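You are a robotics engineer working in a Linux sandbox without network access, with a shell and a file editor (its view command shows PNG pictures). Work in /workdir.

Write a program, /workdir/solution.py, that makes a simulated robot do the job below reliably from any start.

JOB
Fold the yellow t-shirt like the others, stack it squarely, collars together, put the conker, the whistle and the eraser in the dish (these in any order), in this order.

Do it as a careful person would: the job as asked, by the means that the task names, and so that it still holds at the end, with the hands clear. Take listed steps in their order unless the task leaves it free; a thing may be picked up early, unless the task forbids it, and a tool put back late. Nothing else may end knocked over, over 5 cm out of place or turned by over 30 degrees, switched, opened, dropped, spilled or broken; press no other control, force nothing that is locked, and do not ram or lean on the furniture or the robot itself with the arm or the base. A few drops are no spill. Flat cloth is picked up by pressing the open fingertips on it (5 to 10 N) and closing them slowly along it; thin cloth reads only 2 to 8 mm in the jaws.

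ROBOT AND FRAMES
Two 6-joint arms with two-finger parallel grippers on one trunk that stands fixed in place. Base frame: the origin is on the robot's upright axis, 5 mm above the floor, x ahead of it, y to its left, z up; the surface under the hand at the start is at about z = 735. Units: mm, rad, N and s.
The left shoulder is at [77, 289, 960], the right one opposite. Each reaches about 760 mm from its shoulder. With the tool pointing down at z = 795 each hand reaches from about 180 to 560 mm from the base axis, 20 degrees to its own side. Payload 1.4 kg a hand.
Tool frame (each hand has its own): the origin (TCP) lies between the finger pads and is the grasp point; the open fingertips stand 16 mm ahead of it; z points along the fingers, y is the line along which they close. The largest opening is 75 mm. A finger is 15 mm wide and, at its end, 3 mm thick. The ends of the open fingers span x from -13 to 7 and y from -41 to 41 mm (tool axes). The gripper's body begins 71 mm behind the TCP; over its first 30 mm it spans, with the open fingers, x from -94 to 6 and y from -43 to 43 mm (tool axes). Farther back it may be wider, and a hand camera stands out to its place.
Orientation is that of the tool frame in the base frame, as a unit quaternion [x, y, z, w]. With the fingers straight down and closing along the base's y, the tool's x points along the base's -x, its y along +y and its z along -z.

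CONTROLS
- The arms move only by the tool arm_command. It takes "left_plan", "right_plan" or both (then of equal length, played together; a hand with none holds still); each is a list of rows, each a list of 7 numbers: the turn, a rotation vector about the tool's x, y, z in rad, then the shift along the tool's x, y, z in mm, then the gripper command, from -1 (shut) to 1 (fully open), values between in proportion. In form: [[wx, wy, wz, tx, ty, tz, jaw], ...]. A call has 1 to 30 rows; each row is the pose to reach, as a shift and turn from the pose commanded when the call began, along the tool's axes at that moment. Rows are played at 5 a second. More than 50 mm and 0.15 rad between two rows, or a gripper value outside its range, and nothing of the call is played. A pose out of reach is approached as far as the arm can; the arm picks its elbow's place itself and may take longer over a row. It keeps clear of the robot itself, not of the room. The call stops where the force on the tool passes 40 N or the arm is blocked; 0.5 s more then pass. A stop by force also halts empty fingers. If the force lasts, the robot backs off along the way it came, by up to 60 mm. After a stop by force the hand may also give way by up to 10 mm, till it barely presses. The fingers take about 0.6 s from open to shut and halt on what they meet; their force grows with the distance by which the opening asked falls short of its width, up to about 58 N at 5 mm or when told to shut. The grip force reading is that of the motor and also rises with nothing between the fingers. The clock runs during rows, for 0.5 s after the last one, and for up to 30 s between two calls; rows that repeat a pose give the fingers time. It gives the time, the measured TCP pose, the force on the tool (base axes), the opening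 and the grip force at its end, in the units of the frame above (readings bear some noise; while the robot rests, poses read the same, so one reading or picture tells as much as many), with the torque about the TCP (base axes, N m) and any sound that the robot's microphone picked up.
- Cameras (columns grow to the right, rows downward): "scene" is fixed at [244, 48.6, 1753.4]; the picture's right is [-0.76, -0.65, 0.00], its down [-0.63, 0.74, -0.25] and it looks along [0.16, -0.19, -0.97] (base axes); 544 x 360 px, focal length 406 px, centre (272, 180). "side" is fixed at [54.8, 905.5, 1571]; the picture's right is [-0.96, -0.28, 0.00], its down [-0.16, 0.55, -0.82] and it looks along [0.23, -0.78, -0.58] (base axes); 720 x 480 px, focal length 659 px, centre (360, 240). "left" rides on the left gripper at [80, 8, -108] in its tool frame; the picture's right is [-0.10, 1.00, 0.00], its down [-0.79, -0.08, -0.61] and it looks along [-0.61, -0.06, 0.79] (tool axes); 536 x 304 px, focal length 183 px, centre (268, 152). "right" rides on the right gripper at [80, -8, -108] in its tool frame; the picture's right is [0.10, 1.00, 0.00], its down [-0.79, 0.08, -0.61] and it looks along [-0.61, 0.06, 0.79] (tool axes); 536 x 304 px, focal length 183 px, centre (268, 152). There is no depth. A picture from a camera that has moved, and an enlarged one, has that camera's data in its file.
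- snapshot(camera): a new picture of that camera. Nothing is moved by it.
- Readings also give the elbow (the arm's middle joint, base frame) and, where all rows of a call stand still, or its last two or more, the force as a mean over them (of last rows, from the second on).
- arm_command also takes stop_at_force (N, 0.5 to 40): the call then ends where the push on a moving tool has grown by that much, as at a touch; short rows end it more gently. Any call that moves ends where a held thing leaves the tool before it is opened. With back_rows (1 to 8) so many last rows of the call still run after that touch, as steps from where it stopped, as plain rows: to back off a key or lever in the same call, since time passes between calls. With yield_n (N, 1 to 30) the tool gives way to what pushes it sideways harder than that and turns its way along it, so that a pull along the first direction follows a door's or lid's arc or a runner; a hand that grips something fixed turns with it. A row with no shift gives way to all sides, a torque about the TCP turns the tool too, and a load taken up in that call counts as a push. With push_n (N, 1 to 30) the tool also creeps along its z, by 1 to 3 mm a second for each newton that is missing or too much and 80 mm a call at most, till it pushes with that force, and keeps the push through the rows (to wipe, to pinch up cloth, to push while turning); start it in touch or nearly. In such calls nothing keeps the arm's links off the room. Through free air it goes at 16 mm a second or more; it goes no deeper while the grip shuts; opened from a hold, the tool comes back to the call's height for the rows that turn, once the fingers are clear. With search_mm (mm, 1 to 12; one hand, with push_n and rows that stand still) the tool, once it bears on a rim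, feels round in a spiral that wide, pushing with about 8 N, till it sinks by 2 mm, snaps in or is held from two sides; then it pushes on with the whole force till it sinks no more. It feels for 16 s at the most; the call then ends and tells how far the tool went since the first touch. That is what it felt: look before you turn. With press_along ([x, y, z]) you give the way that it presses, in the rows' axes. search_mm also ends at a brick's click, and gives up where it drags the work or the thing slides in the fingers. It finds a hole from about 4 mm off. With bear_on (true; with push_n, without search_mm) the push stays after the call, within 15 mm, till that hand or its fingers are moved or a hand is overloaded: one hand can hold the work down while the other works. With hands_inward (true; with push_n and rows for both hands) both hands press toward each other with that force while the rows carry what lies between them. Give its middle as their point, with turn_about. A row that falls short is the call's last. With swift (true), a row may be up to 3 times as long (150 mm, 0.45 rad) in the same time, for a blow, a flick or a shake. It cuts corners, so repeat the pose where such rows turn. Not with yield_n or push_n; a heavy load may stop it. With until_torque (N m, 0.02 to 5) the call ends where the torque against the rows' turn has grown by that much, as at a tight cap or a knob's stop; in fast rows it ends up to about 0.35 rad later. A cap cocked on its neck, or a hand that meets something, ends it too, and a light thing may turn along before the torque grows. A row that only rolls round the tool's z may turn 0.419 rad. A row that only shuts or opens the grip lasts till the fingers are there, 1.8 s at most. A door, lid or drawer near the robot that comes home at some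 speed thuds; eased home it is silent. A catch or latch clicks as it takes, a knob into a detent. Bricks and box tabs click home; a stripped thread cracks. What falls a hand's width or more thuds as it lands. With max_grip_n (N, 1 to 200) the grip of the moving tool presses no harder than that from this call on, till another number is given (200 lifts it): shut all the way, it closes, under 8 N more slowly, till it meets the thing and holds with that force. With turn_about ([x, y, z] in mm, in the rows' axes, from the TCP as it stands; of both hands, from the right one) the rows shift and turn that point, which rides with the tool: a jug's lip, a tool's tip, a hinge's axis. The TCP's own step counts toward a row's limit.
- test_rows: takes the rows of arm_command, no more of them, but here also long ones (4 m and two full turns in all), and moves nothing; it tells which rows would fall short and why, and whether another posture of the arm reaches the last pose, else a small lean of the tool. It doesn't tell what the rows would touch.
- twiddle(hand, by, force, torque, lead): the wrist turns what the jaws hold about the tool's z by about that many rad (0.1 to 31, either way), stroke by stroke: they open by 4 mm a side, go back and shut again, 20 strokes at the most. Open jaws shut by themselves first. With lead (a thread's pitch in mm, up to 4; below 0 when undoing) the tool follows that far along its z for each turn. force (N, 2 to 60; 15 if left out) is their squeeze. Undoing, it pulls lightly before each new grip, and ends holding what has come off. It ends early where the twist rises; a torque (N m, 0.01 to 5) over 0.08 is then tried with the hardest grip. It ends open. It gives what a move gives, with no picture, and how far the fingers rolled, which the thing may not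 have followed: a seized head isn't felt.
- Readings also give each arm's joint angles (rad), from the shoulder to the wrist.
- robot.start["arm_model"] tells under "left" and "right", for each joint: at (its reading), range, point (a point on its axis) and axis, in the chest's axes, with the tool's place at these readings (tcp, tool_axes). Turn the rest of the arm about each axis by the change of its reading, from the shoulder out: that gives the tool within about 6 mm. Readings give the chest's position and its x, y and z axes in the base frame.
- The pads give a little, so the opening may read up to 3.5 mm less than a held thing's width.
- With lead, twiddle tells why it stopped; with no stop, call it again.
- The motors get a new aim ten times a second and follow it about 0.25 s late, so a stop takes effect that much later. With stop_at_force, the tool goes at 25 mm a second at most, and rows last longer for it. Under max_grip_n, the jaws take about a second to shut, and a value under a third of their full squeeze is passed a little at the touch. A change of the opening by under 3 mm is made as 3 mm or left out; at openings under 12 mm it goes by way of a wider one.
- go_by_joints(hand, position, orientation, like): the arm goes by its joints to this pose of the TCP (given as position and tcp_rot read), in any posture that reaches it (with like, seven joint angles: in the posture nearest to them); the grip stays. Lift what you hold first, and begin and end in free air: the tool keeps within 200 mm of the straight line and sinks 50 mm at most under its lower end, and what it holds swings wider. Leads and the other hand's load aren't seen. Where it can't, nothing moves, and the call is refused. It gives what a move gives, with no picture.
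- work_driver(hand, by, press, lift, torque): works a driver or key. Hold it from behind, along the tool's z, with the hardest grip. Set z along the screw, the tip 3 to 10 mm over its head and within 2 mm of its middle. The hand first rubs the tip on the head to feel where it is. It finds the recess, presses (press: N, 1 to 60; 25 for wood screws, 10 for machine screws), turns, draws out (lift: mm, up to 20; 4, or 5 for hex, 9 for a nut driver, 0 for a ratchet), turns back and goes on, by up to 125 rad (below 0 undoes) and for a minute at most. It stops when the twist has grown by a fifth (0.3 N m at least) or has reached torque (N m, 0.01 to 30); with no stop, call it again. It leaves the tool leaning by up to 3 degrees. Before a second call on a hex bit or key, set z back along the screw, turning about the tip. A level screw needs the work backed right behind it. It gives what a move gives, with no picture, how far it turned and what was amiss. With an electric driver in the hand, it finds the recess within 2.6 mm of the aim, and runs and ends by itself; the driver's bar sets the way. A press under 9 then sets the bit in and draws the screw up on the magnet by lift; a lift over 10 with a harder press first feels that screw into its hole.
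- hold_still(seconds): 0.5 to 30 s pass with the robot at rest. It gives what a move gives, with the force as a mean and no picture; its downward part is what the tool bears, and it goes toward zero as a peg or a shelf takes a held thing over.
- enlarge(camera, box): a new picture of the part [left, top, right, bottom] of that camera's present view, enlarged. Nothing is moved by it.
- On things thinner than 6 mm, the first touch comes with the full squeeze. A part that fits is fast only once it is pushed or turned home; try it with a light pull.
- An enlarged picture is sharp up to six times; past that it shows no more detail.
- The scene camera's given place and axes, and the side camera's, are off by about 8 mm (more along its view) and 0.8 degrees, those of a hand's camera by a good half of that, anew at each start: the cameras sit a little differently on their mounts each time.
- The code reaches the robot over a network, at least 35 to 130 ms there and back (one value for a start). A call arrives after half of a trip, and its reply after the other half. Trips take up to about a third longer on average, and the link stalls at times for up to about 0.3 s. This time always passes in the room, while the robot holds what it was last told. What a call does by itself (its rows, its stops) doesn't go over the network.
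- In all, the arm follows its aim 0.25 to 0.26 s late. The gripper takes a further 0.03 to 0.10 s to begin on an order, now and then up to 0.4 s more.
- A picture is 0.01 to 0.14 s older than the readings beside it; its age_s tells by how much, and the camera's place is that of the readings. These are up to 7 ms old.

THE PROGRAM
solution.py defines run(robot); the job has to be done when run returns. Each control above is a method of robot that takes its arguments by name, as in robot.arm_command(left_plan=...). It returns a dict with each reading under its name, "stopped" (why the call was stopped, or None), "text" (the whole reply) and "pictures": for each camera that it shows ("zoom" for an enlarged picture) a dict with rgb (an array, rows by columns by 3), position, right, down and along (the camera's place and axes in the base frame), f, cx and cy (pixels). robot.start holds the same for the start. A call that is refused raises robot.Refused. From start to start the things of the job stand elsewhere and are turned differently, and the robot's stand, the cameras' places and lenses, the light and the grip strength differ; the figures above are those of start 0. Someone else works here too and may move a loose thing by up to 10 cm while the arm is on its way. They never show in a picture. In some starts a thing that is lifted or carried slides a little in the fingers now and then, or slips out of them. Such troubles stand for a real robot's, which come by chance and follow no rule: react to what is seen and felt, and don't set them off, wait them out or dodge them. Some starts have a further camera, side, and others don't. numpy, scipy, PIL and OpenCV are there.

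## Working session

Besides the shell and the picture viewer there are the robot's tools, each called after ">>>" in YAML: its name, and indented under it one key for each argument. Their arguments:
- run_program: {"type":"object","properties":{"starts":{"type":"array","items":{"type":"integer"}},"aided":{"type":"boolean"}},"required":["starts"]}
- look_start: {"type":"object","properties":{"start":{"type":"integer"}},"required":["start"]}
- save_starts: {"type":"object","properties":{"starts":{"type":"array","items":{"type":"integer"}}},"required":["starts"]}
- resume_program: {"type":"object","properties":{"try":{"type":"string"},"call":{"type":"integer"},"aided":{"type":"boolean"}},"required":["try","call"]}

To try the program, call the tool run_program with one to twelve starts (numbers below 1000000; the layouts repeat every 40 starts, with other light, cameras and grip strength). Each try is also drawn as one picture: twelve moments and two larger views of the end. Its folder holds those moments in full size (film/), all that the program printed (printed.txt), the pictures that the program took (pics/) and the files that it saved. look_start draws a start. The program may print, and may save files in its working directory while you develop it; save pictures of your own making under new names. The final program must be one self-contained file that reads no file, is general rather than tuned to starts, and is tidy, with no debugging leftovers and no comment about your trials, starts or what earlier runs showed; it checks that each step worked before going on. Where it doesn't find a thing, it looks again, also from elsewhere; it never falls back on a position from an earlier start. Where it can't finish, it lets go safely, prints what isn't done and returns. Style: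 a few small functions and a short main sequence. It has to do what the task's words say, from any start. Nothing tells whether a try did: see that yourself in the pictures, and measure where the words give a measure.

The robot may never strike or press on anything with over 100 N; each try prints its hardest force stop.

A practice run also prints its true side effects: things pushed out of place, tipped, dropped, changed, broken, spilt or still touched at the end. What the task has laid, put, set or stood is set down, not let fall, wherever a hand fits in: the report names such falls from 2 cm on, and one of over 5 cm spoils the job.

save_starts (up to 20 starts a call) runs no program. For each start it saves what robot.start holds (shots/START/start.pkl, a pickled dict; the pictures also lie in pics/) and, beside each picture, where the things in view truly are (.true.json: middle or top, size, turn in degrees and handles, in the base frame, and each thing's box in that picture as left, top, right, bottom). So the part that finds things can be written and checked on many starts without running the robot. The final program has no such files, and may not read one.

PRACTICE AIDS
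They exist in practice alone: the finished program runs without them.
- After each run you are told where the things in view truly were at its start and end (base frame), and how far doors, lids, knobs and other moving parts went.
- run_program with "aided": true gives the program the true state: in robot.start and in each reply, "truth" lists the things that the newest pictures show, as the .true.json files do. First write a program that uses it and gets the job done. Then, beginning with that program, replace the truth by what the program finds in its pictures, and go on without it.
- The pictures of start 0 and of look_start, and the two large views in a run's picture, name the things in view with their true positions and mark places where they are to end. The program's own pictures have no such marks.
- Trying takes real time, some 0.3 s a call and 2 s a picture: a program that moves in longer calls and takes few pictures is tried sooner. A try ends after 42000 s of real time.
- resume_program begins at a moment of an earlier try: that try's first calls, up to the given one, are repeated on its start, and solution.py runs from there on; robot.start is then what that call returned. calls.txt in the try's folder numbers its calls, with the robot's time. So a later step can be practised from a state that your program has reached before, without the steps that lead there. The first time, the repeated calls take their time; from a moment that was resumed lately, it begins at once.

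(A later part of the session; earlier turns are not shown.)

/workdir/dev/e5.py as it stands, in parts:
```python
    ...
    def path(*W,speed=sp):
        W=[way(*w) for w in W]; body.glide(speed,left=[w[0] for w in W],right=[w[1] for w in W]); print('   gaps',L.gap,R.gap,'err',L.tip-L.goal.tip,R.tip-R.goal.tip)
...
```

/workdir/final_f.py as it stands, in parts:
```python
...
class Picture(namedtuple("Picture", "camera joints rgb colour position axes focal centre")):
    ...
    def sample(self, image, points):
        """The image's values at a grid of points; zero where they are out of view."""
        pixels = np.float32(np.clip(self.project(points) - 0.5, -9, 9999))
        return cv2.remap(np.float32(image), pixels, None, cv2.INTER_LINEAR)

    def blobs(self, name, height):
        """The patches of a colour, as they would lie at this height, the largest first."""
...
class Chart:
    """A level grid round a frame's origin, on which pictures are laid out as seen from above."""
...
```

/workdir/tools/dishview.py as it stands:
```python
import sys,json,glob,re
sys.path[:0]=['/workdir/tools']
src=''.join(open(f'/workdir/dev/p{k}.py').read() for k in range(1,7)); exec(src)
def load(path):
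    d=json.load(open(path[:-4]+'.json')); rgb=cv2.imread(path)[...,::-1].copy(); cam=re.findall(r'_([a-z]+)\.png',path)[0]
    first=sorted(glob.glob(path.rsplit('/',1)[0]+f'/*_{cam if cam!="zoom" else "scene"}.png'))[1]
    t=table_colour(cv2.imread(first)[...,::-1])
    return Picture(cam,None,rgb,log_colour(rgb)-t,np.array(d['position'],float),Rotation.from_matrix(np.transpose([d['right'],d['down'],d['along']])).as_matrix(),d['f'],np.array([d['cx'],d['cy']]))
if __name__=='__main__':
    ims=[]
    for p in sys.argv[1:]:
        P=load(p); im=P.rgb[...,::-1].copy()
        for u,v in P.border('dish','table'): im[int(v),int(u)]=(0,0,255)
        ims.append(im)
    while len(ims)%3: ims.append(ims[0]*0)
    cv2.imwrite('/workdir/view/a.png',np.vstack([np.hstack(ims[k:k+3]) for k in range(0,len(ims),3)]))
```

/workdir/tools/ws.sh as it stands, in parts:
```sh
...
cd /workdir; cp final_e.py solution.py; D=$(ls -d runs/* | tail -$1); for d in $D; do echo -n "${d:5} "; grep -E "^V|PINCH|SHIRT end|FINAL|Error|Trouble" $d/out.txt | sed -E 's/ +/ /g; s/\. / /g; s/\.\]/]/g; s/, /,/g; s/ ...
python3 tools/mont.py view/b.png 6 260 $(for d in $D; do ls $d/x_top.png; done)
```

>>> run_program:
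  starts: [827,829,794,781,792,771,797,778,773,786,765,760]

```text
start 827: the program ran to its end; ended at 311 s after 141 calls; force stops 0; side effects: none; picture: runs/073_start827/film.png
truly, at the start (base frame, mm): yellow t-shirt middle [547.0, 187.0, 733.0], its own corners (two of the hem, then the upper outer ends) [[343.0, 387.0, 733.0], [293.0, 57.0, 733.0], [623.0, -79.0, 734.0], [698.0, 420.0, 734.0]], the middle of its top edge [748.0, 157.0, 733.0], 100% lying open; conker middle [326.0, -188.0, 743.0], turned -96.0 degrees; finds dish top [306.0, -293.0, 735.0], turned -94.0 degrees; whistle middle [393.0, -11.0, 740.0], turned -30.0 degrees; eraser middle [320.0, -40.0, 739.0], turned -31.0 degrees; dish middle [306.0, -293.0, 745.0], turned -94.0 degrees; folded green t-shirt middle [537.0, -216.0, 783.0], turned -75.0 degrees; folded white t-shirt middle [543.0, -223.0, 762.0], turned -74.0 degrees; folded blue t-shirt middle [547.0, -214.0, 741.0], turned -77.0 degrees
truly, at the end (base frame, mm): yellow t-shirt middle [525.0, -220.0, 808.0], its own corners (two of the hem, then the upper outer ends) [[612.0, -167.0, 795.0], [599.0, -187.0, 795.0], [537.0, -145.0, 794.0], [561.0, -254.0, 803.0]], the middle of its top edge [625.0, -196.0, 795.0], 26% lying open; conker middle [308.0, -258.0, 747.0], turned -135.0 degrees; finds dish top [306.0, -293.0, 735.0], turned -94.0 degrees; whistle middle [328.0, -306.0, 744.0], turned -106.0 degrees; eraser middle [290.0, -316.0, 743.0], turned -93.0 degrees

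start 829: the program ran to its end; ended at 328 s after 163 calls; force stops 0; side effects: none; picture: runs/073_start829/film.png
truly, at the start (base frame, mm): yellow t-shirt middle [651.0, 197.0, 734.0], its own corners (two of the hem, then the upper outer ends) [[440.0, 389.0, 734.0], [402.0, 58.0, 734.0], [736.0, -67.0, 735.0], [794.0, 435.0, 735.0]], the middle of its top edge [853.0, 174.0, 733.0], 100% lying open; conker middle [492.0, -180.0, 744.0], turned -107.0 degrees; finds dish top [434.0, -299.0, 736.0], turned -9.0 degrees; whistle middle [435.0, -13.0, 741.0], turned -144.0 degrees; eraser middle [405.0, 39.0, 740.0], turned -8.0 degrees; dish middle [434.0, -299.0, 746.0], turned -9.0 degrees
truly, at the end (base frame, mm): yellow t-shirt middle [645.0, -195.0, 807.0], its own corners (two of the hem, then the upper outer ends) [[741.0, -134.0, 796.0], [745.0, -192.0, 796.0], [653.0, -136.0, 795.0], [666.0, -221.0, 803.0]], the middle of its top edge [752.0, -203.0, 808.0], 27% lying open; conker middle [395.0, -293.0, 748.0], turned -104.0 degrees; finds dish top [432.0, -298.0, 736.0], turned -9.0 degrees; whistle middle [449.0, -316.0, 745.0], turned -168.0 degrees; eraser middle [459.0, -287.0, 744.0], turned -7.0 degrees

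start 794: the program ran to its end; ended at 287 s after 137 calls; force stops 0; side effects: none; picture: runs/073_start794/film.png
truly, at the start (base frame, mm): yellow t-shirt middle [442.0, 229.0, 743.0], its own corners (two of the hem, then the upper outer ends) [[213.0, 399.0, 742.0], [208.0, 66.0, 743.0], [553.0, -25.0, 743.0], [560.0, 480.0, 743.0]], the middle of its top edge [645.0, 226.0, 742.0], 100% lying open; conker middle [339.0, 4.0, 752.0], turned -143.0 degrees; finds dish top [290.0, -273.0, 744.0], turned -98.0 degrees; whistle middle [252.0, -143.0, 749.0], turned -37.0 degrees; eraser middle [251.0, 18.0, 748.0], turned -5.0 degrees; folded green t-shirt middle [503.0, -164.0, 792.0], turned -91.0 degrees; dish middle [290.0, -273.0, 754.0], turned -98.0 degrees; folded white t-shirt middle [507.0, -174.0, 771.0], turned -90.0 degrees; folded blue t-shirt middle [512.0, -170.0, 750.0], turned -92.0 degrees; folding card middle [759.0, -119.0, 873.0], turned -86.0 degrees
truly, at the end (base frame, mm): yellow t-shirt middle [498.0, -168.0, 815.0], its own corners (two of the hem, then the upper outer ends) [[604.0, -94.0, 808.0], [617.0, -204.0, 804.0], [526.0, -115.0, 804.0], [524.0, -192.0, 812.0]], the middle of its top edge [593.0, -177.0, 825.0], 27% lying open; conker middle [292.0, -249.0, 756.0], turned 35.0 degrees; finds dish top [292.0, -275.0, 744.0], turned -97.0 degrees; whistle middle [301.0, -297.0, 753.0], turned -96.0 degrees; eraser middle [271.0, -297.0, 752.0], turned 82.0 degrees

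start 781: the program ran to its end; ended at 335 s after 158 calls; force stops 0; side effects: none; picture: runs/073_start781/film.png
truly, at the start (base frame, mm): yellow t-shirt middle [564.0, 347.0, 733.0], its own corners (two of the hem, then the upper outer ends) [[345.0, 530.0, 732.0], [320.0, 198.0, 733.0], [659.0, 86.0, 734.0], [697.0, 590.0, 734.0]], the middle of its top edge [766.0, 331.0, 732.0], 100% lying open; conker middle [408.0, 12.0, 743.0], turned -27.0 degrees; finds dish top [367.0, -172.0, 735.0], turned -91.0 degrees; whistle middle [327.0, -19.0, 740.0], turned 118.0 degrees; eraser middle [384.0, 152.0, 739.0], turned 8.0 degrees; dish middle [367.0, -172.0, 745.0], turned -91.0 degrees; folded green t-shirt middle [588.0, -97.0, 783.0], turned -95.0 degrees; folded white t-shirt middle [591.0, -107.0, 761.0], turned -94.0 degrees; folded blue t-shirt middle [597.0, -103.0, 741.0], turned -97.0 degrees
truly, at the end (base frame, mm): yellow t-shirt middle [581.0, -100.0, 805.0], its own corners (two of the hem, then the upper outer ends) [[689.0, -56.0, 795.0], [672.0, -108.0, 794.0], [611.0, -44.0, 794.0], [606.0, -135.0, 802.0]], the middle of its top edge [689.0, -112.0, 795.0], 27% lying open; conker middle [367.0, -143.0, 747.0], turned -80.0 degrees; finds dish top [365.0, -172.0, 735.0], turned -91.0 degrees; whistle middle [342.0, -190.0, 744.0], turned 109.0 degrees; eraser middle [376.0, -191.0, 743.0], turned -91.0 degrees

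start 792: the program ran to its end; ended at 365 s after 173 calls; force stops 0; side effects: none; picture: runs/073_start792/film.png
truly, at the start (base frame, mm): yellow t-shirt middle [554.0, 372.0, 735.0], its own corners (two of the hem, then the upper outer ends) [[327.0, 546.0, 735.0], [317.0, 213.0, 735.0], [661.0, 117.0, 736.0], [676.0, 621.0, 736.0]], the middle of its top edge [757.0, 366.0, 735.0], 100% lying open; conker middle [357.0, 167.0, 745.0], turned 69.0 degrees; finds dish top [381.0, -140.0, 737.0], turned -90.0 degrees; whistle middle [337.0, 9.0, 742.0], turned -99.0 degrees; eraser middle [425.0, 138.0, 741.0], turned 29.0 degrees; dish middle [381.0, -140.0, 747.0], turned -90.0 degrees; folded green t-shirt middle [583.0, -74.0, 785.0], turned -90.0 degrees; folded white t-shirt middle [587.0, -82.0, 764.0], turned -89.0 degrees; folded blue t-shirt middle [592.0, -78.0, 743.0], turned -92.0 degrees
truly, at the end (base frame, mm): yellow t-shirt middle [570.0, -76.0, 806.0], its own corners (two of the hem, then the upper outer ends) [[679.0, -39.0, 797.0], [680.0, -97.0, 797.0], [584.0, -23.0, 796.0], [598.0, -118.0, 805.0]], the middle of its top edge [677.0, -77.0, 807.0], 27% lying open; conker middle [381.0, -106.0, 749.0], turned 40.0 degrees; finds dish top [381.0, -140.0, 737.0], turned -90.0 degrees; whistle middle [361.0, -165.0, 753.0], turned 126.0 degrees; eraser middle [394.0, -165.0, 745.0], turned 87.0 degrees

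start 771: the program ran to its end; ended at 336 s after 160 calls; force stops 0; side effects: none; picture: runs/073_start771/film.png
truly, at the start (base frame, mm): yellow t-shirt middle [489.0, 356.0, 733.0], its own corners (two of the hem, then the upper outer ends) [[249.0, 511.0, 732.0], [265.0, 178.0, 733.0], [615.0, 109.0, 733.0], [591.0, 613.0, 733.0]], the middle of its top edge [691.0, 365.0, 732.0], 100% lying open; conker middle [265.0, 35.0, 742.0], turned 19.0 degrees; finds dish top [329.0, -104.0, 734.0], turned -178.0 degrees; whistle middle [461.0, 54.0, 739.0], turned -75.0 degrees; eraser middle [333.0, 97.0, 738.0], turned -11.0 degrees; dish middle [329.0, -104.0, 744.0], turned -178.0 degrees; folded green t-shirt middle [551.0, -105.0, 782.0], turned -82.0 degrees; folded white t-shirt middle [558.0, -109.0, 761.0], turned -81.0 degrees; folded blue t-shirt middle [561.0, -105.0, 740.0], turned -83.0 degrees
truly, at the end (base frame, mm): yellow t-shirt middle [536.0, -110.0, 805.0], its own corners (two of the hem, then the upper outer ends) [[645.0, -57.0, 794.0], [646.0, -121.0, 794.0], [560.0, -48.0, 794.0], [566.0, -150.0, 802.0]], the middle of its top edge [637.0, -108.0, 802.0], 26% lying open; conker middle [368.0, -99.0, 746.0], turned -64.0 degrees; finds dish top [328.0, -103.0, 734.0], turned -179.0 degrees; whistle middle [313.0, -82.0, 743.0], turned 39.0 degrees; eraser middle [313.0, -126.0, 742.0], turned -26.0 degrees

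start 797: the program ran to its end; ended at 384 s after 176 calls; force stops 0; side effects: none; picture: runs/073_start797/film.png
truly, at the start (base frame, mm): yellow t-shirt middle [556.0, 405.0, 747.0], its own corners (two of the hem, then the upper outer ends) [[328.0, 576.0, 747.0], [321.0, 243.0, 747.0], [665.0, 150.0, 748.0], [677.0, 654.0, 748.0]], the middle of its top edge [759.0, 400.0, 747.0], 100% lying open; conker middle [339.0, 84.0, 757.0], turned -7.0 degrees; finds dish top [391.0, -111.0, 749.0], turned -92.0 degrees; whistle middle [523.0, 143.0, 754.0], turned -180.0 degrees; eraser middle [416.0, 163.0, 753.0], turned 47.0 degrees; dish middle [391.0, -111.0, 759.0], turned -92.0 degrees; folded green t-shirt middle [593.0, -18.0, 797.0], turned -79.0 degrees; folded white t-shirt middle [600.0, -18.0, 776.0], turned -77.0 degrees; folded blue t-shirt middle [604.0, -11.0, 755.0], turned -80.0 degrees
truly, at the end (base frame, mm): yellow t-shirt middle [584.0, -18.0, 819.0], its own corners (two of the hem, then the upper outer ends) [[681.0, 47.0, 809.0], [697.0, -25.0, 809.0], [615.0, 39.0, 808.0], [620.0, -47.0, 816.0]], the middle of its top edge [684.0, -2.0, 816.0], 26% lying open; conker middle [391.0, -80.0, 761.0], turned -51.0 degrees; finds dish top [392.0, -109.0, 749.0], turned -93.0 degrees; whistle middle [381.0, -132.0, 758.0], turned 100.0 degrees; eraser middle [417.0, -127.0, 757.0], turned 99.0 degrees

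start 778: the program ran to its end; ended at 311 s after 146 calls; force stops 0; side effects: none; picture: runs/073_start778/film.png
truly, at the start (base frame, mm): yellow t-shirt middle [524.0, 272.0, 745.0], its own corners (two of the hem, then the upper outer ends) [[286.0, 429.0, 744.0], [300.0, 96.0, 745.0], [650.0, 25.0, 745.0], [628.0, 530.0, 745.0]], the middle of its top edge [727.0, 281.0, 744.0], 100% lying open; conker middle [390.0, -120.0, 754.0], turned 136.0 degrees; finds dish top [383.0, -268.0, 746.0], turned -84.0 degrees; whistle middle [391.0, -43.0, 751.0], turned -149.0 degrees; eraser middle [310.0, -64.0, 750.0], turned -75.0 degrees; dish middle [383.0, -268.0, 756.0], turned -84.0 degrees; folded green t-shirt middle [578.0, -185.0, 794.0], turned -83.0 degrees; folded white t-shirt middle [585.0, -190.0, 773.0], turned -82.0 degrees; folded blue t-shirt middle [588.0, -186.0, 752.0], turned -85.0 degrees
truly, at the end (base frame, mm): yellow t-shirt middle [575.0, -190.0, 817.0], its own corners (two of the hem, then the upper outer ends) [[673.0, -133.0, 806.0], [692.0, -201.0, 806.0], [597.0, -128.0, 806.0], [598.0, -228.0, 814.0]], the middle of its top edge [677.0, -187.0, 819.0], 25% lying open; conker middle [377.0, -235.0, 758.0], turned 143.0 degrees; finds dish top [382.0, -269.0, 746.0], turned -84.0 degrees; whistle middle [368.0, -288.0, 755.0], turned 130.0 degrees; eraser middle [402.0, -290.0, 754.0], turned 112.0 degrees

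start 773: the program ran to its end; ended at 312 s after 146 calls; force stops 0; side effects: none; picture: runs/073_start773/film.png
truly, at the start (base frame, mm): yellow t-shirt middle [549.0, 273.0, 739.0], its own corners (two of the hem, then the upper outer ends) [[334.0, 461.0, 739.0], [303.0, 130.0, 739.0], [639.0, 11.0, 740.0], [687.0, 513.0, 740.0]], the middle of its top edge [751.0, 254.0, 739.0], 100% lying open; conker middle [364.0, -81.0, 749.0], turned -176.0 degrees; finds dish top [359.0, -269.0, 741.0], turned -95.0 degrees; whistle middle [432.0, -43.0, 746.0], turned 1.0 degrees; eraser middle [344.0, -14.0, 745.0], turned -15.0 degrees; dish middle [359.0, -269.0, 751.0], turned -95.0 degrees; folded green t-shirt middle [567.0, -204.0, 789.0], turned -92.0 degrees; folded white t-shirt middle [573.0, -211.0, 768.0], turned -91.0 degrees; folded blue t-shirt middle [576.0, -207.0, 747.0], turned -94.0 degrees
truly, at the end (base frame, mm): yellow t-shirt middle [561.0, -208.0, 811.0], its own corners (two of the hem, then the upper outer ends) [[667.0, -183.0, 801.0], [676.0, -241.0, 800.0], [595.0, -156.0, 800.0], [582.0, -253.0, 809.0]], the middle of its top edge [660.0, -210.0, 806.0], 27% lying open; conker middle [356.0, -237.0, 753.0], turned -141.0 degrees; finds dish top [359.0, -269.0, 741.0], turned -95.0 degrees; whistle middle [375.0, -285.0, 750.0], turned 92.0 degrees; eraser middle [332.0, -287.0, 749.0], turned -110.0 degrees

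start 786: the program ran to its end; ended at 293 s after 139 calls; force stops 0; side effects: none; picture: runs/073_start786/film.png
truly, at the start (base frame, mm): yellow t-shirt middle [608.0, 279.0, 733.0], its own corners (two of the hem, then the upper outer ends) [[411.0, 485.0, 732.0], [350.0, 158.0, 733.0], [674.0, 10.0, 733.0], [767.0, 506.0, 733.0]], the middle of its top edge [807.0, 242.0, 732.0], 100% lying open; conker middle [304.0, -87.0, 742.0], turned 29.0 degrees; finds dish top [372.0, -205.0, 734.0], turned -96.0 degrees; whistle middle [383.0, -88.0, 739.0], turned 39.0 degrees; eraser middle [414.0, -1.0, 738.0], turned -132.0 degrees; dish middle [372.0, -205.0, 744.0], turned -96.0 degrees; folded green t-shirt middle [598.0, -102.0, 782.0], turned -104.0 degrees; folded white t-shirt middle [599.0, -114.0, 761.0], turned -102.0 degrees; folded blue t-shirt middle [605.0, -111.0, 740.0], turned -105.0 degrees
truly, at the end (base frame, mm): yellow t-shirt middle [589.0, -103.0, 805.0], its own corners (two of the hem, then the upper outer ends) [[707.0, -70.0, 794.0], [686.0, -130.0, 794.0], [622.0, -53.0, 794.0], [598.0, -145.0, 803.0]], the middle of its top edge [692.0, -125.0, 804.0], 26% lying open; conker middle [369.0, -170.0, 746.0], turned 144.0 degrees; finds dish top [372.0, -205.0, 734.0], turned -96.0 degrees; whistle middle [390.0, -217.0, 743.0], turned 139.0 degrees; eraser middle [346.0, -223.0, 742.0], turned -94.0 degrees

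start 765: the program ran to its end; ended at 320 s after 151 calls; force stops 0; side effects: none; picture: runs/073_start765/film.png
truly, at the start (base frame, mm): yellow t-shirt middle [576.0, 228.0, 749.0], its own corners (two of the hem, then the upper outer ends) [[353.0, 407.0, 748.0], [336.0, 74.0, 749.0], [677.0, -30.0, 749.0], [703.0, 474.0, 749.0]], the middle of its top edge [778.0, 218.0, 748.0], 100% lying open; conker middle [433.0, -119.0, 758.0], turned -101.0 degrees; finds dish top [390.0, -280.0, 750.0], turned -103.0 degrees; whistle middle [353.0, -150.0, 755.0], turned 149.0 degrees; eraser middle [390.0, -10.0, 754.0], turned 122.0 degrees; dish middle [390.0, -280.0, 760.0], turned -103.0 degrees; folded green t-shirt middle [604.0, -220.0, 798.0], turned -87.0 degrees
truly, at the end (base frame, mm): yellow t-shirt middle [603.0, -220.0, 821.0], its own corners (two of the hem, then the upper outer ends) [[697.0, -168.0, 810.0], [706.0, -241.0, 810.0], [651.0, -170.0, 810.0], [627.0, -251.0, 818.0]], the middle of its top edge [708.0, -220.0, 816.0], 27% lying open; conker middle [399.0, -248.0, 762.0], turned 42.0 degrees; finds dish top [391.0, -280.0, 750.0], turned -103.0 degrees; whistle middle [364.0, -297.0, 759.0], turned -62.0 degrees; eraser middle [404.0, -302.0, 758.0], turned 77.0 degrees

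start 760: the program ran to its end; ended at 299 s after 138 calls; force stops 0; side effects: none; picture: runs/073_start760/film.png
truly, at the start (base frame, mm): yellow t-shirt middle [524.0, 205.0, 738.0], its own corners (two of the hem, then the upper outer ends) [[325.0, 410.0, 737.0], [266.0, 82.0, 738.0], [592.0, -64.0, 738.0], [681.0, 433.0, 738.0]], the middle of its top edge [723.0, 169.0, 737.0], 100% lying open; conker middle [267.0, -93.0, 747.0], turned 78.0 degrees; finds dish top [281.0, -281.0, 739.0], turned -96.0 degrees; whistle middle [352.0, -82.0, 744.0], turned 168.0 degrees; eraser middle [427.0, -71.0, 743.0], turned -39.0 degrees; dish middle [281.0, -281.0, 749.0], turned -96.0 degrees; folded green t-shirt middle [486.0, -241.0, 787.0], turned -100.0 degrees; folded white t-shirt middle [488.0, -251.0, 766.0], turned -99.0 degrees; folded blue t-shirt middle [494.0, -248.0, 745.0], turned -102.0 degrees
truly, at the end (base frame, mm): yellow t-shirt middle [469.0, -239.0, 813.0], its own corners (two of the hem, then the upper outer ends) [[569.0, -221.0, 799.0], [543.0, -239.0, 799.0], [507.0, -188.0, 799.0], [488.0, -275.0, 812.0]], the middle of its top edge [574.0, -251.0, 799.0], 26% lying open; conker middle [284.0, -248.0, 751.0], turned 124.0 degrees; finds dish top [287.0, -279.0, 739.0], turned -96.0 degrees; whistle middle [298.0, -295.0, 748.0], turned -95.0 degrees; eraser middle [261.0, -298.0, 747.0], turned -96.0 degrees
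```

```bash
cd /workdir && cat tools/fin.py; python3 tools/fin.py 073; cat runs/073_*/printed.txt
```

```text
"""top views + edge measures of unaided runs, from the program's own scene close-ups"""
import sys,glob; RUN=sys.argv[1]; sys.argv=['x']; sys.path.insert(0,'/workdir/tools')
from dishview import *
tiles=[]
for r in sorted(glob.glob(f'runs/{RUN}_start*'),key=lambda d:int(d.split('start')[1])):
    Z=[load(f) for f in sorted(glob.glob(r+'/pics/*_zoom.png'))]; h=741
    b=next(Z[0].blobs('green',h+58)); F=Frame(b.frame.at(0,0,-58),b.frame.heading); G=F.local(b.points)[:,:2]
    P=min(Z,key=lambda P:distance(P.project(F.at(0,0,100))/P.rgb.shape[1::-1],0.5)-P.focal/1e4)
    Y=F.local(next(P.blobs('yellow',h+84),b).points)[:,:2]
    im=np.uint8(P.sample(P.rgb,Chart(Frame(F.at(0,0,84),F.heading),160,150,1.0).points)).transpose(1,0,2)[::-1,::-1,::-1].copy()
    cv2.rectangle(im,(150-95,160-115),(150+95,160+115),(255,0,255),1); cv2.putText(im,r.split('start')[1],(3,20),0,.7,(255,255,255),2); tiles.append(im)
    print(r.split('start')[1],'edges off',(Y.min(0)-G.min(0)).round(),(Y.max(0)-G.max(0)).round(),'size',np.ptp(Y,axis=0).round(),'green',np.ptp(G,axis=0).round())
while len(tiles)%6: tiles.append(tiles[0]*0)
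cv2.imwrite('view/a.png',np.vstack([np.hstack(tiles[k:k+6]) for k in range(0,len(tiles),6)]))
760 edges off [-5. -4.] [0. 2.] size [224. 186.] green [219. 179.]
765 edges off [  8. -14.] [9. 4.] size [221. 201.] green [221. 184.]
771 edges off [-5. -7.] [-4. -1.] size [215. 183.] green [214. 178.]
773 edges off [ 2. -6.] [3. 2.] size [221. 188.] green [220. 180.]
778 edges off [ 9. -9.] [7. 2.] size [215. 189.] green [217. 179.]
781 edges off [ 5. -4.] [8. 5.] size [223. 189.] green [221. 179.]
786 edges off [ 1. -2.] [7. 3.] size [225. 185.] green [219. 179.]
792 edges off [-1. -3.] [-2.  1.] size [218. 187.] green [220. 182.]
794 edges off [  5. -11.] [ 4. 12.] size [223. 203.] green [224. 181.]
797 edges off [-1. -7.] [-0.  9.] size [219. 195.] green [219. 180.]
827 edges off [-10.   4.] [0. 1.] size [231. 175.] green [220. 179.]
829 edges off [-6. -3.] [-3.  1.] size [224. 185.] green [221. 181.]
```

View /workdir/view/a.png

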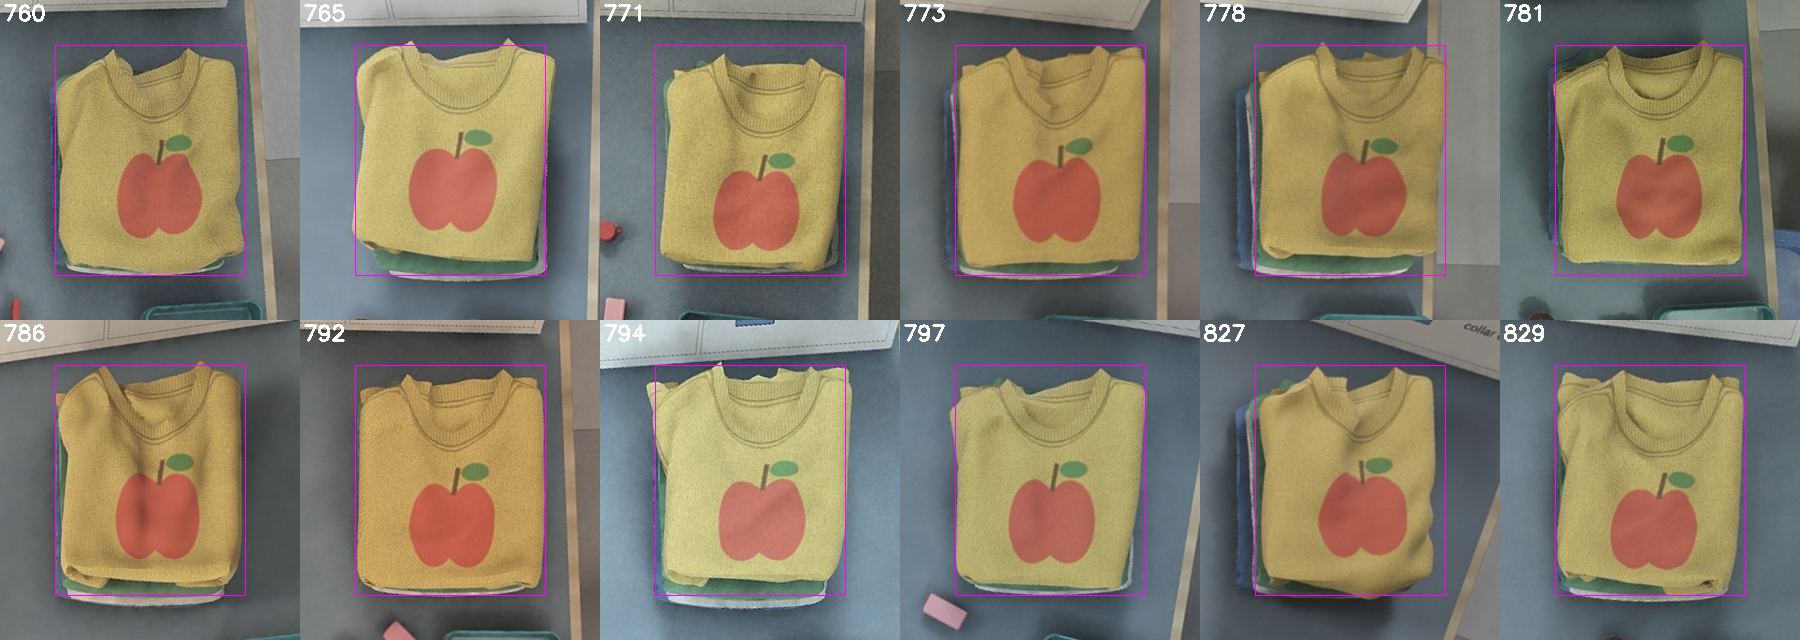

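```bash
cd /workdir && cat > tools/dishes.py <<'E'
import sys,glob; RUN=sys.argv[1]; sys.argv=['x']; sys.path.insert(0,'/workdir/tools')
from dishview import *
tiles=[]
for r in sorted(glob.glob(f'runs/{RUN}_start*'),key=lambda d:int(d.split('start')[1])):
    P=load(sorted(glob.glob(r+'/pics/*_zoom.png'))[-1]); B=list(P.blobs('dish',765)); b=min(B,key=lambda b:abs(b.length-125)+abs(b.width-105))
    im=np.uint8(P.sample(P.rgb,Chart(b.frame,90,90,0.6).points))[:300,:300].transpose(1,0,2)[::-1,::-1,::-1].copy()
    cv2.putText(im,r.split('start')[1],(3,20),0,.7,(255,255,255),2); tiles.append(im)
while len(tiles)%6: tiles.append(tiles[0]*0)
cv2.imwrite('view/b.png',np.vstack([np.hstack(tiles[k:k+6]) for k in range(0,len(tiles),6)]))
E
python3 tools/dishes.py 073; md5sum solution.py final_f.py; ls runs/073_start792/film
```

```text
79fa10af561f43dce7e00897a2767302  solution.py
79fa10af561f43dce7e00897a2767302  final_f.py
00_0s.png
01_30s.png
02_55s.png
03_81s.png
04_112s.png
05_139s.png
06_193s.png
07_219s.png
08_264s.png
09_321s.png
10_362s.png
11_365s.png
```

View /workdir/view/b.png

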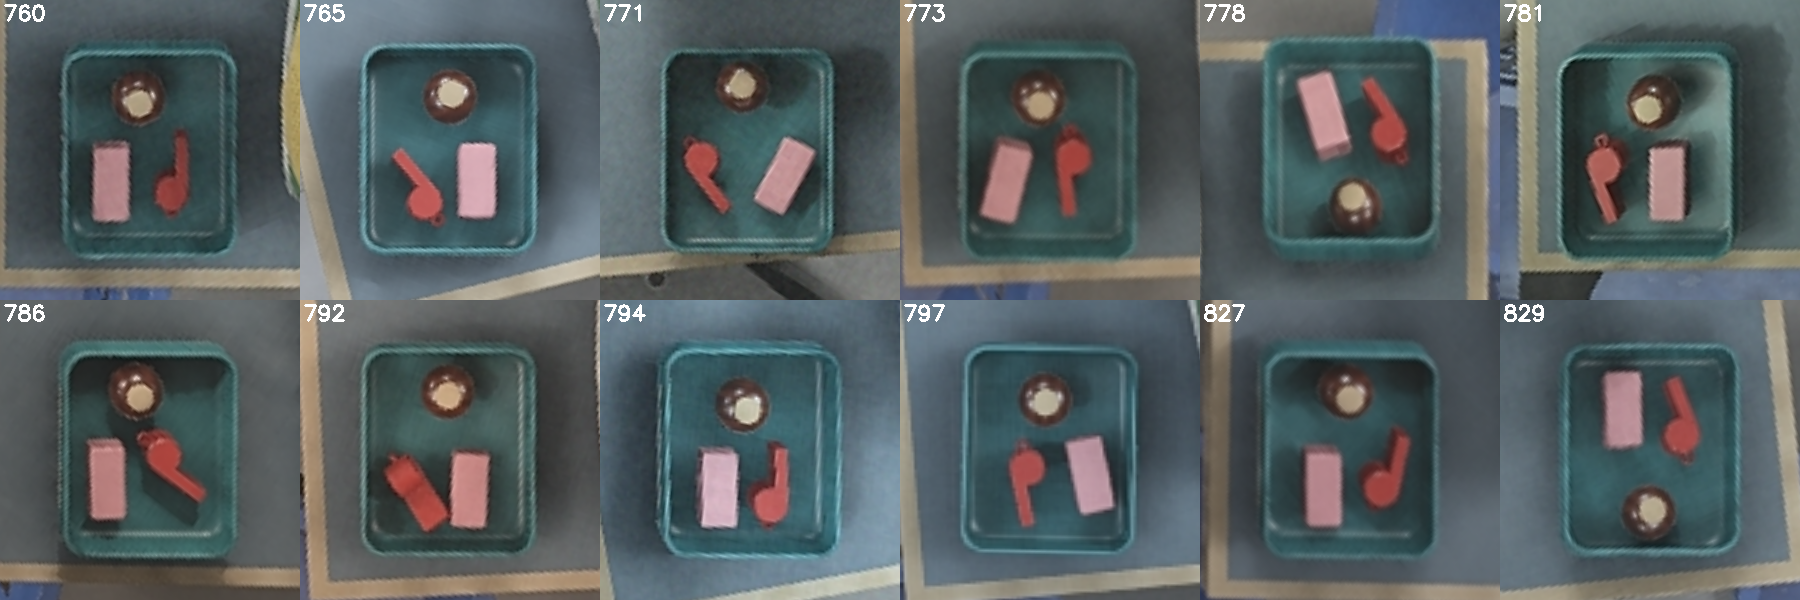

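>>> run_program:
  starts: [801,802,803,804,806,807,808,809,810,812,814,815]

```text
start 801: the program ran to its end; ended at 286 s after 138 calls; force stops 0; side effects: none; picture: runs/074_start801/film.png
truly, at the start (base frame, mm): yellow t-shirt middle [618.0, 228.0, 747.0], its own corners (two of the hem, then the upper outer ends) [[404.0, 418.0, 747.0], [371.0, 86.0, 747.0], [707.0, -34.0, 748.0], [758.0, 468.0, 748.0]], the middle of its top edge [820.0, 208.0, 747.0], 100% lying open; conker middle [363.0, -63.0, 757.0], turned 159.0 degrees; finds dish top [397.0, -254.0, 749.0], turned -97.0 degrees; whistle middle [442.0, -121.0, 754.0], turned -68.0 degrees; eraser middle [435.0, -33.0, 753.0], turned -79.0 degrees; dish middle [397.0, -254.0, 759.0], turned -97.0 degrees
truly, at the end (base frame, mm): yellow t-shirt middle [619.0, -183.0, 819.0], its own corners (two of the hem, then the upper outer ends) [[726.0, -139.0, 809.0], [738.0, -246.0, 808.0], [657.0, -136.0, 808.0], [642.0, -218.0, 817.0]], the middle of its top edge [719.0, -194.0, 815.0], 27% lying open; conker middle [398.0, -222.0, 761.0], turned -158.0 degrees; finds dish top [397.0, -254.0, 749.0], turned -97.0 degrees; whistle middle [402.0, -272.0, 758.0], turned -82.0 degrees; eraser middle [370.0, -260.0, 757.0], turned 97.0 degrees

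start 802: the program ran to its end; ended at 324 s after 147 calls; force stops 0; side effects: none; picture: runs/074_start802/film.png
truly, at the start (base frame, mm): yellow t-shirt middle [587.0, 276.0, 746.0], its own corners (two of the hem, then the upper outer ends) [[360.0, 449.0, 746.0], [350.0, 116.0, 746.0], [693.0, 21.0, 746.0], [709.0, 524.0, 747.0]], the middle of its top edge [790.0, 270.0, 746.0], 100% lying open; conker middle [434.0, -116.0, 756.0], turned -83.0 degrees; finds dish top [423.0, -271.0, 748.0], turned -88.0 degrees; whistle middle [368.0, -9.0, 753.0], turned -33.0 degrees; eraser middle [437.0, -16.0, 752.0], turned 12.0 degrees; dish middle [423.0, -271.0, 758.0], turned -88.0 degrees; folded green t-shirt middle [645.0, -207.0, 796.0], turned -92.0 degrees; folded white t-shirt middle [648.0, -217.0, 775.0], turned -91.0 degrees; folded blue t-shirt middle [653.0, -213.0, 754.0], turned -94.0 degrees
truly, at the end (base frame, mm): yellow t-shirt middle [642.0, -211.0, 818.0], its own corners (two of the hem, then the upper outer ends) [[747.0, -171.0, 808.0], [745.0, -237.0, 808.0], [688.0, -170.0, 807.0], [664.0, -252.0, 816.0]], the middle of its top edge [744.0, -205.0, 817.0], 26% lying open; conker middle [422.0, -235.0, 760.0], turned 44.0 degrees; finds dish top [423.0, -271.0, 748.0], turned -88.0 degrees; whistle middle [443.0, -287.0, 757.0], turned 94.0 degrees; eraser middle [409.0, -296.0, 756.0], turned -87.0 degrees

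start 803: the program ran to its end; ended at 263 s after 135 calls; force stops 0; side effects: none; picture: runs/074_start803/film.png
truly, at the start (base frame, mm): yellow t-shirt middle [546.0, 248.0, 736.0], its own corners (two of the hem, then the upper outer ends) [[324.0, 427.0, 735.0], [305.0, 95.0, 736.0], [647.0, -10.0, 737.0], [675.0, 494.0, 737.0]], the middle of its top edge [749.0, 237.0, 735.0], 100% lying open; conker middle [379.0, -108.0, 746.0], turned 124.0 degrees; finds dish top [390.0, -218.0, 738.0], turned -94.0 degrees; whistle middle [331.0, -36.0, 743.0], turned -136.0 degrees; eraser middle [412.0, -39.0, 742.0], turned 18.0 degrees; dish middle [390.0, -218.0, 748.0], turned -94.0 degrees; folded green t-shirt middle [595.0, -153.0, 786.0], turned -86.0 degrees; folded white t-shirt middle [601.0, -156.0, 764.0], turned -85.0 degrees; folded blue t-shirt middle [606.0, -152.0, 744.0], turned -87.0 degrees
truly, at the end (base frame, mm): yellow t-shirt middle [578.0, -153.0, 810.0], its own corners (two of the hem, then the upper outer ends) [[672.0, -131.0, 797.0], [641.0, -122.0, 798.0], [607.0, -88.0, 797.0], [605.0, -189.0, 813.0]], the middle of its top edge [691.0, -150.0, 811.0], 26% lying open; conker middle [391.0, -189.0, 750.0], turned 90.0 degrees; finds dish top [391.0, -217.0, 738.0], turned -95.0 degrees; whistle middle [361.0, -237.0, 747.0], turned -57.0 degrees; eraser middle [404.0, -231.0, 746.0], turned 85.0 degrees

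start 804: the program ran to its end; ended at 314 s after 152 calls; force stops 0; side effects: none; picture: runs/074_start804/film.png
truly, at the start (base frame, mm): yellow t-shirt middle [546.0, 333.0, 741.0], its own corners (two of the hem, then the upper outer ends) [[325.0, 514.0, 741.0], [304.0, 182.0, 741.0], [645.0, 74.0, 742.0], [677.0, 578.0, 742.0]], the middle of its top edge [748.0, 320.0, 740.0], 100% lying open; conker middle [417.0, 73.0, 751.0], turned -129.0 degrees; finds dish top [341.0, -154.0, 743.0], turned -88.0 degrees; whistle middle [371.0, -31.0, 748.0], turned -123.0 degrees; eraser middle [297.0, -43.0, 747.0], turned -108.0 degrees; dish middle [341.0, -154.0, 753.0], turned -88.0 degrees; folded green t-shirt middle [574.0, -101.0, 791.0], turned -92.0 degrees; folded white t-shirt middle [577.0, -109.0, 770.0], turned -91.0 degrees; folded blue t-shirt middle [583.0, -105.0, 749.0], turned -94.0 degrees
truly, at the end (base frame, mm): yellow t-shirt middle [563.0, -106.0, 813.0], its own corners (two of the hem, then the upper outer ends) [[666.0, -83.0, 803.0], [665.0, -120.0, 803.0], [602.0, -56.0, 802.0], [583.0, -143.0, 810.0]], the middle of its top edge [667.0, -101.0, 807.0], 27% lying open; conker middle [337.0, -122.0, 755.0], turned -41.0 degrees; finds dish top [341.0, -154.0, 743.0], turned -88.0 degrees; whistle middle [363.0, -170.0, 752.0], turned 122.0 degrees; eraser middle [320.0, -174.0, 751.0], turned -105.0 degrees

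start 806: the program ran to its end; ended at 408 s after 191 calls; force stops 0; side effects: none; picture: runs/074_start806/film.png
truly, at the start (base frame, mm): yellow t-shirt middle [518.0, 432.0, 747.0], its own corners (two of the hem, then the upper outer ends) [[278.0, 587.0, 746.0], [295.0, 254.0, 747.0], [645.0, 186.0, 748.0], [620.0, 690.0, 748.0]], the middle of its top edge [720.0, 443.0, 746.0], 100% lying open; conker middle [421.0, 157.0, 757.0], turned -109.0 degrees; finds dish top [386.0, -63.0, 749.0], turned -81.0 degrees; whistle middle [494.0, 158.0, 754.0], turned 3.0 degrees; eraser middle [293.0, 208.0, 753.0], turned -80.0 degrees; dish middle [386.0, -63.0, 759.0], turned -81.0 degrees; folded green t-shirt middle [595.0, -19.0, 797.0], turned -85.0 degrees; folded white t-shirt middle [599.0, -26.0, 775.0], turned -84.0 degrees; folded blue t-shirt middle [604.0, -21.0, 755.0], turned -86.0 degrees
truly, at the end (base frame, mm): yellow t-shirt middle [588.0, -22.0, 821.0], its own corners (two of the hem, then the upper outer ends) [[679.0, 35.0, 809.0], [693.0, -43.0, 809.0], [621.0, 25.0, 808.0], [610.0, -40.0, 817.0]], the middle of its top edge [694.0, -11.0, 809.0], 28% lying open; conker middle [377.0, -32.0, 761.0], turned -53.0 degrees; finds dish top [386.0, -63.0, 749.0], turned -81.0 degrees; whistle middle [367.0, -83.0, 758.0], turned -93.0 degrees; eraser middle [400.0, -87.0, 757.0], turned 98.0 degrees

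start 807: the program ran to its end; ended at 139 s after 77 calls; force stops 0; side effects: none; picture: runs/074_start807/film.png
truly, at the start (base frame, mm): yellow t-shirt middle [411.0, 264.0, 749.0], its own corners (two of the hem, then the upper outer ends) [[126.0, 251.0, 749.0], [332.0, -10.0, 749.0], [658.0, 137.0, 750.0], [345.0, 533.0, 750.0]], the middle of its top edge [570.0, 390.0, 749.0], 100% lying open; conker middle [476.0, -164.0, 759.0], turned -139.0 degrees; finds dish top [615.0, -239.0, 751.0], turned -48.0 degrees; whistle middle [415.0, -82.0, 756.0], turned 35.0 degrees; eraser middle [462.0, -23.0, 755.0], turned 16.0 degrees; folded green t-shirt middle [687.0, -26.0, 799.0], turned -46.0 degrees; folded white t-shirt middle [695.0, -25.0, 778.0], turned -45.0 degrees
truly, at the end (base frame, mm): yellow t-shirt middle [436.0, 194.0, 756.0], its own corners (two of the hem, then the upper outer ends) [[576.0, 97.0, 749.0], [287.0, 96.0, 756.0], [268.0, 163.0, 748.0], [655.0, 177.0, 750.0]], the middle of its top edge [429.0, 82.0, 752.0], 48% lying open; conker middle [476.0, -164.0, 759.0], turned -139.0 degrees; finds dish top [615.0, -239.0, 751.0], turned -48.0 degrees; whistle middle [415.0, -82.0, 756.0], turned 35.0 degrees; eraser middle [462.0, -23.0, 755.0], turned 16.0 degrees
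Not done: folding and stacking the t-shirt, and putting the conker, the whistle and the eraser in the dish; the right hand cannot reach [818. -52. 971.].

start 808: the program ran to its end; ended at 303 s after 146 calls; force stops 0; side effects: none; picture: runs/074_start808/film.png
truly, at the start (base frame, mm): yellow t-shirt middle [506.0, 297.0, 744.0], its own corners (two of the hem, then the upper outer ends) [[271.0, 458.0, 744.0], [278.0, 126.0, 744.0], [626.0, 47.0, 745.0], [616.0, 551.0, 745.0]], the middle of its top edge [709.0, 301.0, 743.0], 100% lying open; conker middle [394.0, -104.0, 754.0], turned -7.0 degrees; finds dish top [362.0, -211.0, 746.0], turned -80.0 degrees; whistle middle [317.0, 35.0, 751.0], turned 61.0 degrees; eraser middle [389.0, 41.0, 750.0], turned 10.0 degrees; dish middle [362.0, -211.0, 756.0], turned -80.0 degrees; folded green t-shirt middle [575.0, -96.0, 794.0], turned -80.0 degrees
truly, at the end (base frame, mm): yellow t-shirt middle [565.0, -100.0, 817.0], its own corners (two of the hem, then the upper outer ends) [[665.0, -50.0, 806.0], [674.0, -104.0, 806.0], [587.0, -34.0, 806.0], [594.0, -137.0, 819.0]], the middle of its top edge [665.0, -81.0, 820.0], 26% lying open; conker middle [356.0, -183.0, 758.0], turned 35.0 degrees; finds dish top [362.0, -211.0, 746.0], turned -80.0 degrees; whistle middle [346.0, -232.0, 755.0], turned 122.0 degrees; eraser middle [379.0, -233.0, 754.0], turned -79.0 degrees

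start 809: the program ran to its end; ended at 311 s after 146 calls; force stops 0; side effects: none; picture: runs/074_start809/film.png
truly, at the start (base frame, mm): yellow t-shirt middle [470.0, 291.0, 742.0], its own corners (two of the hem, then the upper outer ends) [[252.0, 475.0, 742.0], [226.0, 143.0, 742.0], [564.0, 31.0, 743.0], [604.0, 534.0, 743.0]], the middle of its top edge [672.0, 275.0, 742.0], 100% lying open; conker middle [294.0, -64.0, 752.0], turned 30.0 degrees; finds dish top [290.0, -250.0, 744.0], turned 77.0 degrees; whistle middle [286.0, -1.0, 749.0], turned 174.0 degrees; eraser middle [355.0, 2.0, 748.0], turned -32.0 degrees; dish middle [290.0, -250.0, 754.0], turned 77.0 degrees; folded green t-shirt middle [509.0, -185.0, 792.0], turned -91.0 degrees; folded white t-shirt middle [514.0, -192.0, 771.0], turned -90.0 degrees; folded blue t-shirt middle [518.0, -188.0, 750.0], turned -92.0 degrees
truly, at the end (base frame, mm): yellow t-shirt middle [506.0, -186.0, 815.0], its own corners (two of the hem, then the upper outer ends) [[604.0, -137.0, 806.0], [608.0, -203.0, 804.0], [557.0, -132.0, 803.0], [529.0, -226.0, 812.0]], the middle of its top edge [607.0, -182.0, 807.0], 25% lying open; conker middle [295.0, -220.0, 756.0], turned 31.0 degrees; finds dish top [291.0, -249.0, 744.0], turned 76.0 degrees; whistle middle [295.0, -271.0, 753.0], turned -71.0 degrees; eraser middle [263.0, -259.0, 752.0], turned 78.0 degrees

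start 810: the program ran to its end; ended at 317 s after 148 calls; force stops 0; side effects: none; picture: runs/074_start810/film.png
truly, at the start (base frame, mm): yellow t-shirt middle [576.0, 249.0, 734.0], its own corners (two of the hem, then the upper outer ends) [[356.0, 430.0, 734.0], [334.0, 98.0, 734.0], [674.0, -10.0, 735.0], [707.0, 493.0, 735.0]], the middle of its top edge [778.0, 236.0, 734.0], 100% lying open; conker middle [404.0, -177.0, 744.0], turned -95.0 degrees; finds dish top [411.0, -279.0, 736.0], turned -85.0 degrees; whistle middle [463.0, -173.0, 741.0], turned -173.0 degrees; eraser middle [400.0, -95.0, 740.0], turned -64.0 degrees; dish middle [411.0, -279.0, 746.0], turned -85.0 degrees; folded green t-shirt middle [632.0, -210.0, 784.0], turned -83.0 degrees; folded white t-shirt middle [639.0, -211.0, 763.0], turned -82.0 degrees; folded blue t-shirt middle [644.0, -206.0, 742.0], turned -85.0 degrees
truly, at the end (base frame, mm): yellow t-shirt middle [625.0, -209.0, 807.0], its own corners (two of the hem, then the upper outer ends) [[725.0, -159.0, 796.0], [735.0, -206.0, 796.0], [647.0, -137.0, 796.0], [658.0, -254.0, 804.0]], the middle of its top edge [728.0, -209.0, 806.0], 24% lying open; conker middle [408.0, -242.0, 748.0], turned 56.0 degrees; finds dish top [411.0, -279.0, 736.0], turned -85.0 degrees; whistle middle [422.0, -293.0, 745.0], turned -60.0 degrees; eraser middle [391.0, -305.0, 744.0], turned 95.0 degrees

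start 812: the program ran to its end; ended at 288 s after 137 calls; force stops 0; side effects: none; picture: runs/074_start812/film.png
truly, at the start (base frame, mm): yellow t-shirt middle [483.0, 201.0, 736.0], its own corners (two of the hem, then the upper outer ends) [[271.0, 393.0, 735.0], [234.0, 62.0, 736.0], [569.0, -62.0, 736.0], [625.0, 440.0, 736.0]], the middle of its top edge [684.0, 179.0, 735.0], 100% lying open; conker middle [401.0, -21.0, 745.0], turned 75.0 degrees; finds dish top [280.0, -260.0, 737.0], turned -102.0 degrees; whistle middle [245.0, -112.0, 742.0], turned -158.0 degrees; eraser middle [286.0, -17.0, 741.0], turned 10.0 degrees; dish middle [280.0, -260.0, 747.0], turned -102.0 degrees; folded green t-shirt middle [493.0, -196.0, 785.0], turned -83.0 degrees; folded white t-shirt middle [500.0, -197.0, 764.0], turned -82.0 degrees; folded blue t-shirt middle [505.0, -190.0, 743.0], turned -85.0 degrees
truly, at the end (base frame, mm): yellow t-shirt middle [473.0, -196.0, 811.0], its own corners (two of the hem, then the upper outer ends) [[565.0, -178.0, 797.0], [541.0, -170.0, 800.0], [510.0, -120.0, 797.0], [509.0, -240.0, 806.0]], the middle of its top edge [575.0, -180.0, 797.0], 24% lying open; conker middle [283.0, -230.0, 749.0], turned -119.0 degrees; finds dish top [280.0, -260.0, 737.0], turned -102.0 degrees; whistle middle [287.0, -283.0, 746.0], turned 82.0 degrees; eraser middle [252.0, -278.0, 745.0], turned -87.0 degrees

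start 814: the program ran to its end; ended at 288 s after 135 calls; force stops 0; side effects: none; picture: runs/074_start814/film.png
truly, at the start (base frame, mm): yellow t-shirt middle [479.0, 170.0, 749.0], its own corners (two of the hem, then the upper outer ends) [[278.0, 372.0, 749.0], [223.0, 44.0, 749.0], [551.0, -97.0, 750.0], [633.0, 401.0, 750.0]], the middle of its top edge [679.0, 137.0, 749.0], 100% lying open; conker middle [304.0, -75.0, 759.0], turned -6.0 degrees; finds dish top [268.0, -314.0, 751.0], turned -96.0 degrees; whistle middle [381.0, -30.0, 756.0], turned -143.0 degrees; eraser middle [390.0, -100.0, 755.0], turned -112.0 degrees; folded green t-shirt middle [471.0, -276.0, 799.0], turned -90.0 degrees; folded white t-shirt middle [478.0, -278.0, 778.0], turned -89.0 degrees; dish middle [268.0, -314.0, 761.0], turned -96.0 degrees; folded blue t-shirt middle [483.0, -274.0, 757.0], turned -91.0 degrees; folding card middle [742.0, -218.0, 880.0], turned -97.0 degrees
truly, at the end (base frame, mm): yellow t-shirt middle [465.0, -280.0, 822.0], its own corners (two of the hem, then the upper outer ends) [[570.0, -235.0, 811.0], [570.0, -297.0, 811.0], [516.0, -229.0, 811.0], [479.0, -326.0, 819.0]], the middle of its top edge [567.0, -279.0, 817.0], 26% lying open; conker middle [268.0, -286.0, 763.0], turned -112.0 degrees; finds dish top [267.0, -314.0, 751.0], turned -96.0 degrees; whistle middle [271.0, -337.0, 760.0], turned -50.0 degrees; eraser middle [246.0, -338.0, 759.0], turned 85.0 degrees; dish middle [267.0, -314.0, 761.0], turned -96.0 degrees

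start 815: the program ran to its end; ended at 386 s after 173 calls; force stops 0; side effects: none; picture: runs/074_start815/film.png
truly, at the start (base frame, mm): yellow t-shirt middle [551.0, 352.0, 741.0], its own corners (two of the hem, then the upper outer ends) [[341.0, 545.0, 740.0], [301.0, 215.0, 741.0], [634.0, 88.0, 741.0], [695.0, 589.0, 741.0]], the middle of its top edge [752.0, 328.0, 740.0], 100% lying open; conker middle [408.0, 101.0, 750.0], turned -139.0 degrees; finds dish top [352.0, -157.0, 742.0], turned -74.0 degrees; whistle middle [413.0, 29.0, 747.0], turned 35.0 degrees; eraser middle [336.0, 129.0, 746.0], turned 33.0 degrees; dish middle [352.0, -157.0, 752.0], turned -74.0 degrees; folded green t-shirt middle [580.0, -106.0, 790.0], turned -94.0 degrees; folded white t-shirt middle [586.0, -111.0, 769.0], turned -93.0 degrees
truly, at the end (base frame, mm): yellow t-shirt middle [570.0, -104.0, 813.0], its own corners (two of the hem, then the upper outer ends) [[689.0, -53.0, 804.0], [676.0, -131.0, 802.0], [585.0, -51.0, 802.0], [600.0, -133.0, 810.0]], the middle of its top edge [671.0, -120.0, 812.0], 28% lying open; conker middle [341.0, -128.0, 754.0], turned -136.0 degrees; finds dish top [352.0, -157.0, 742.0], turned -74.0 degrees; whistle middle [331.0, -193.0, 751.0], turned -74.0 degrees; eraser middle [373.0, -175.0, 750.0], turned -58.0 degrees
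```

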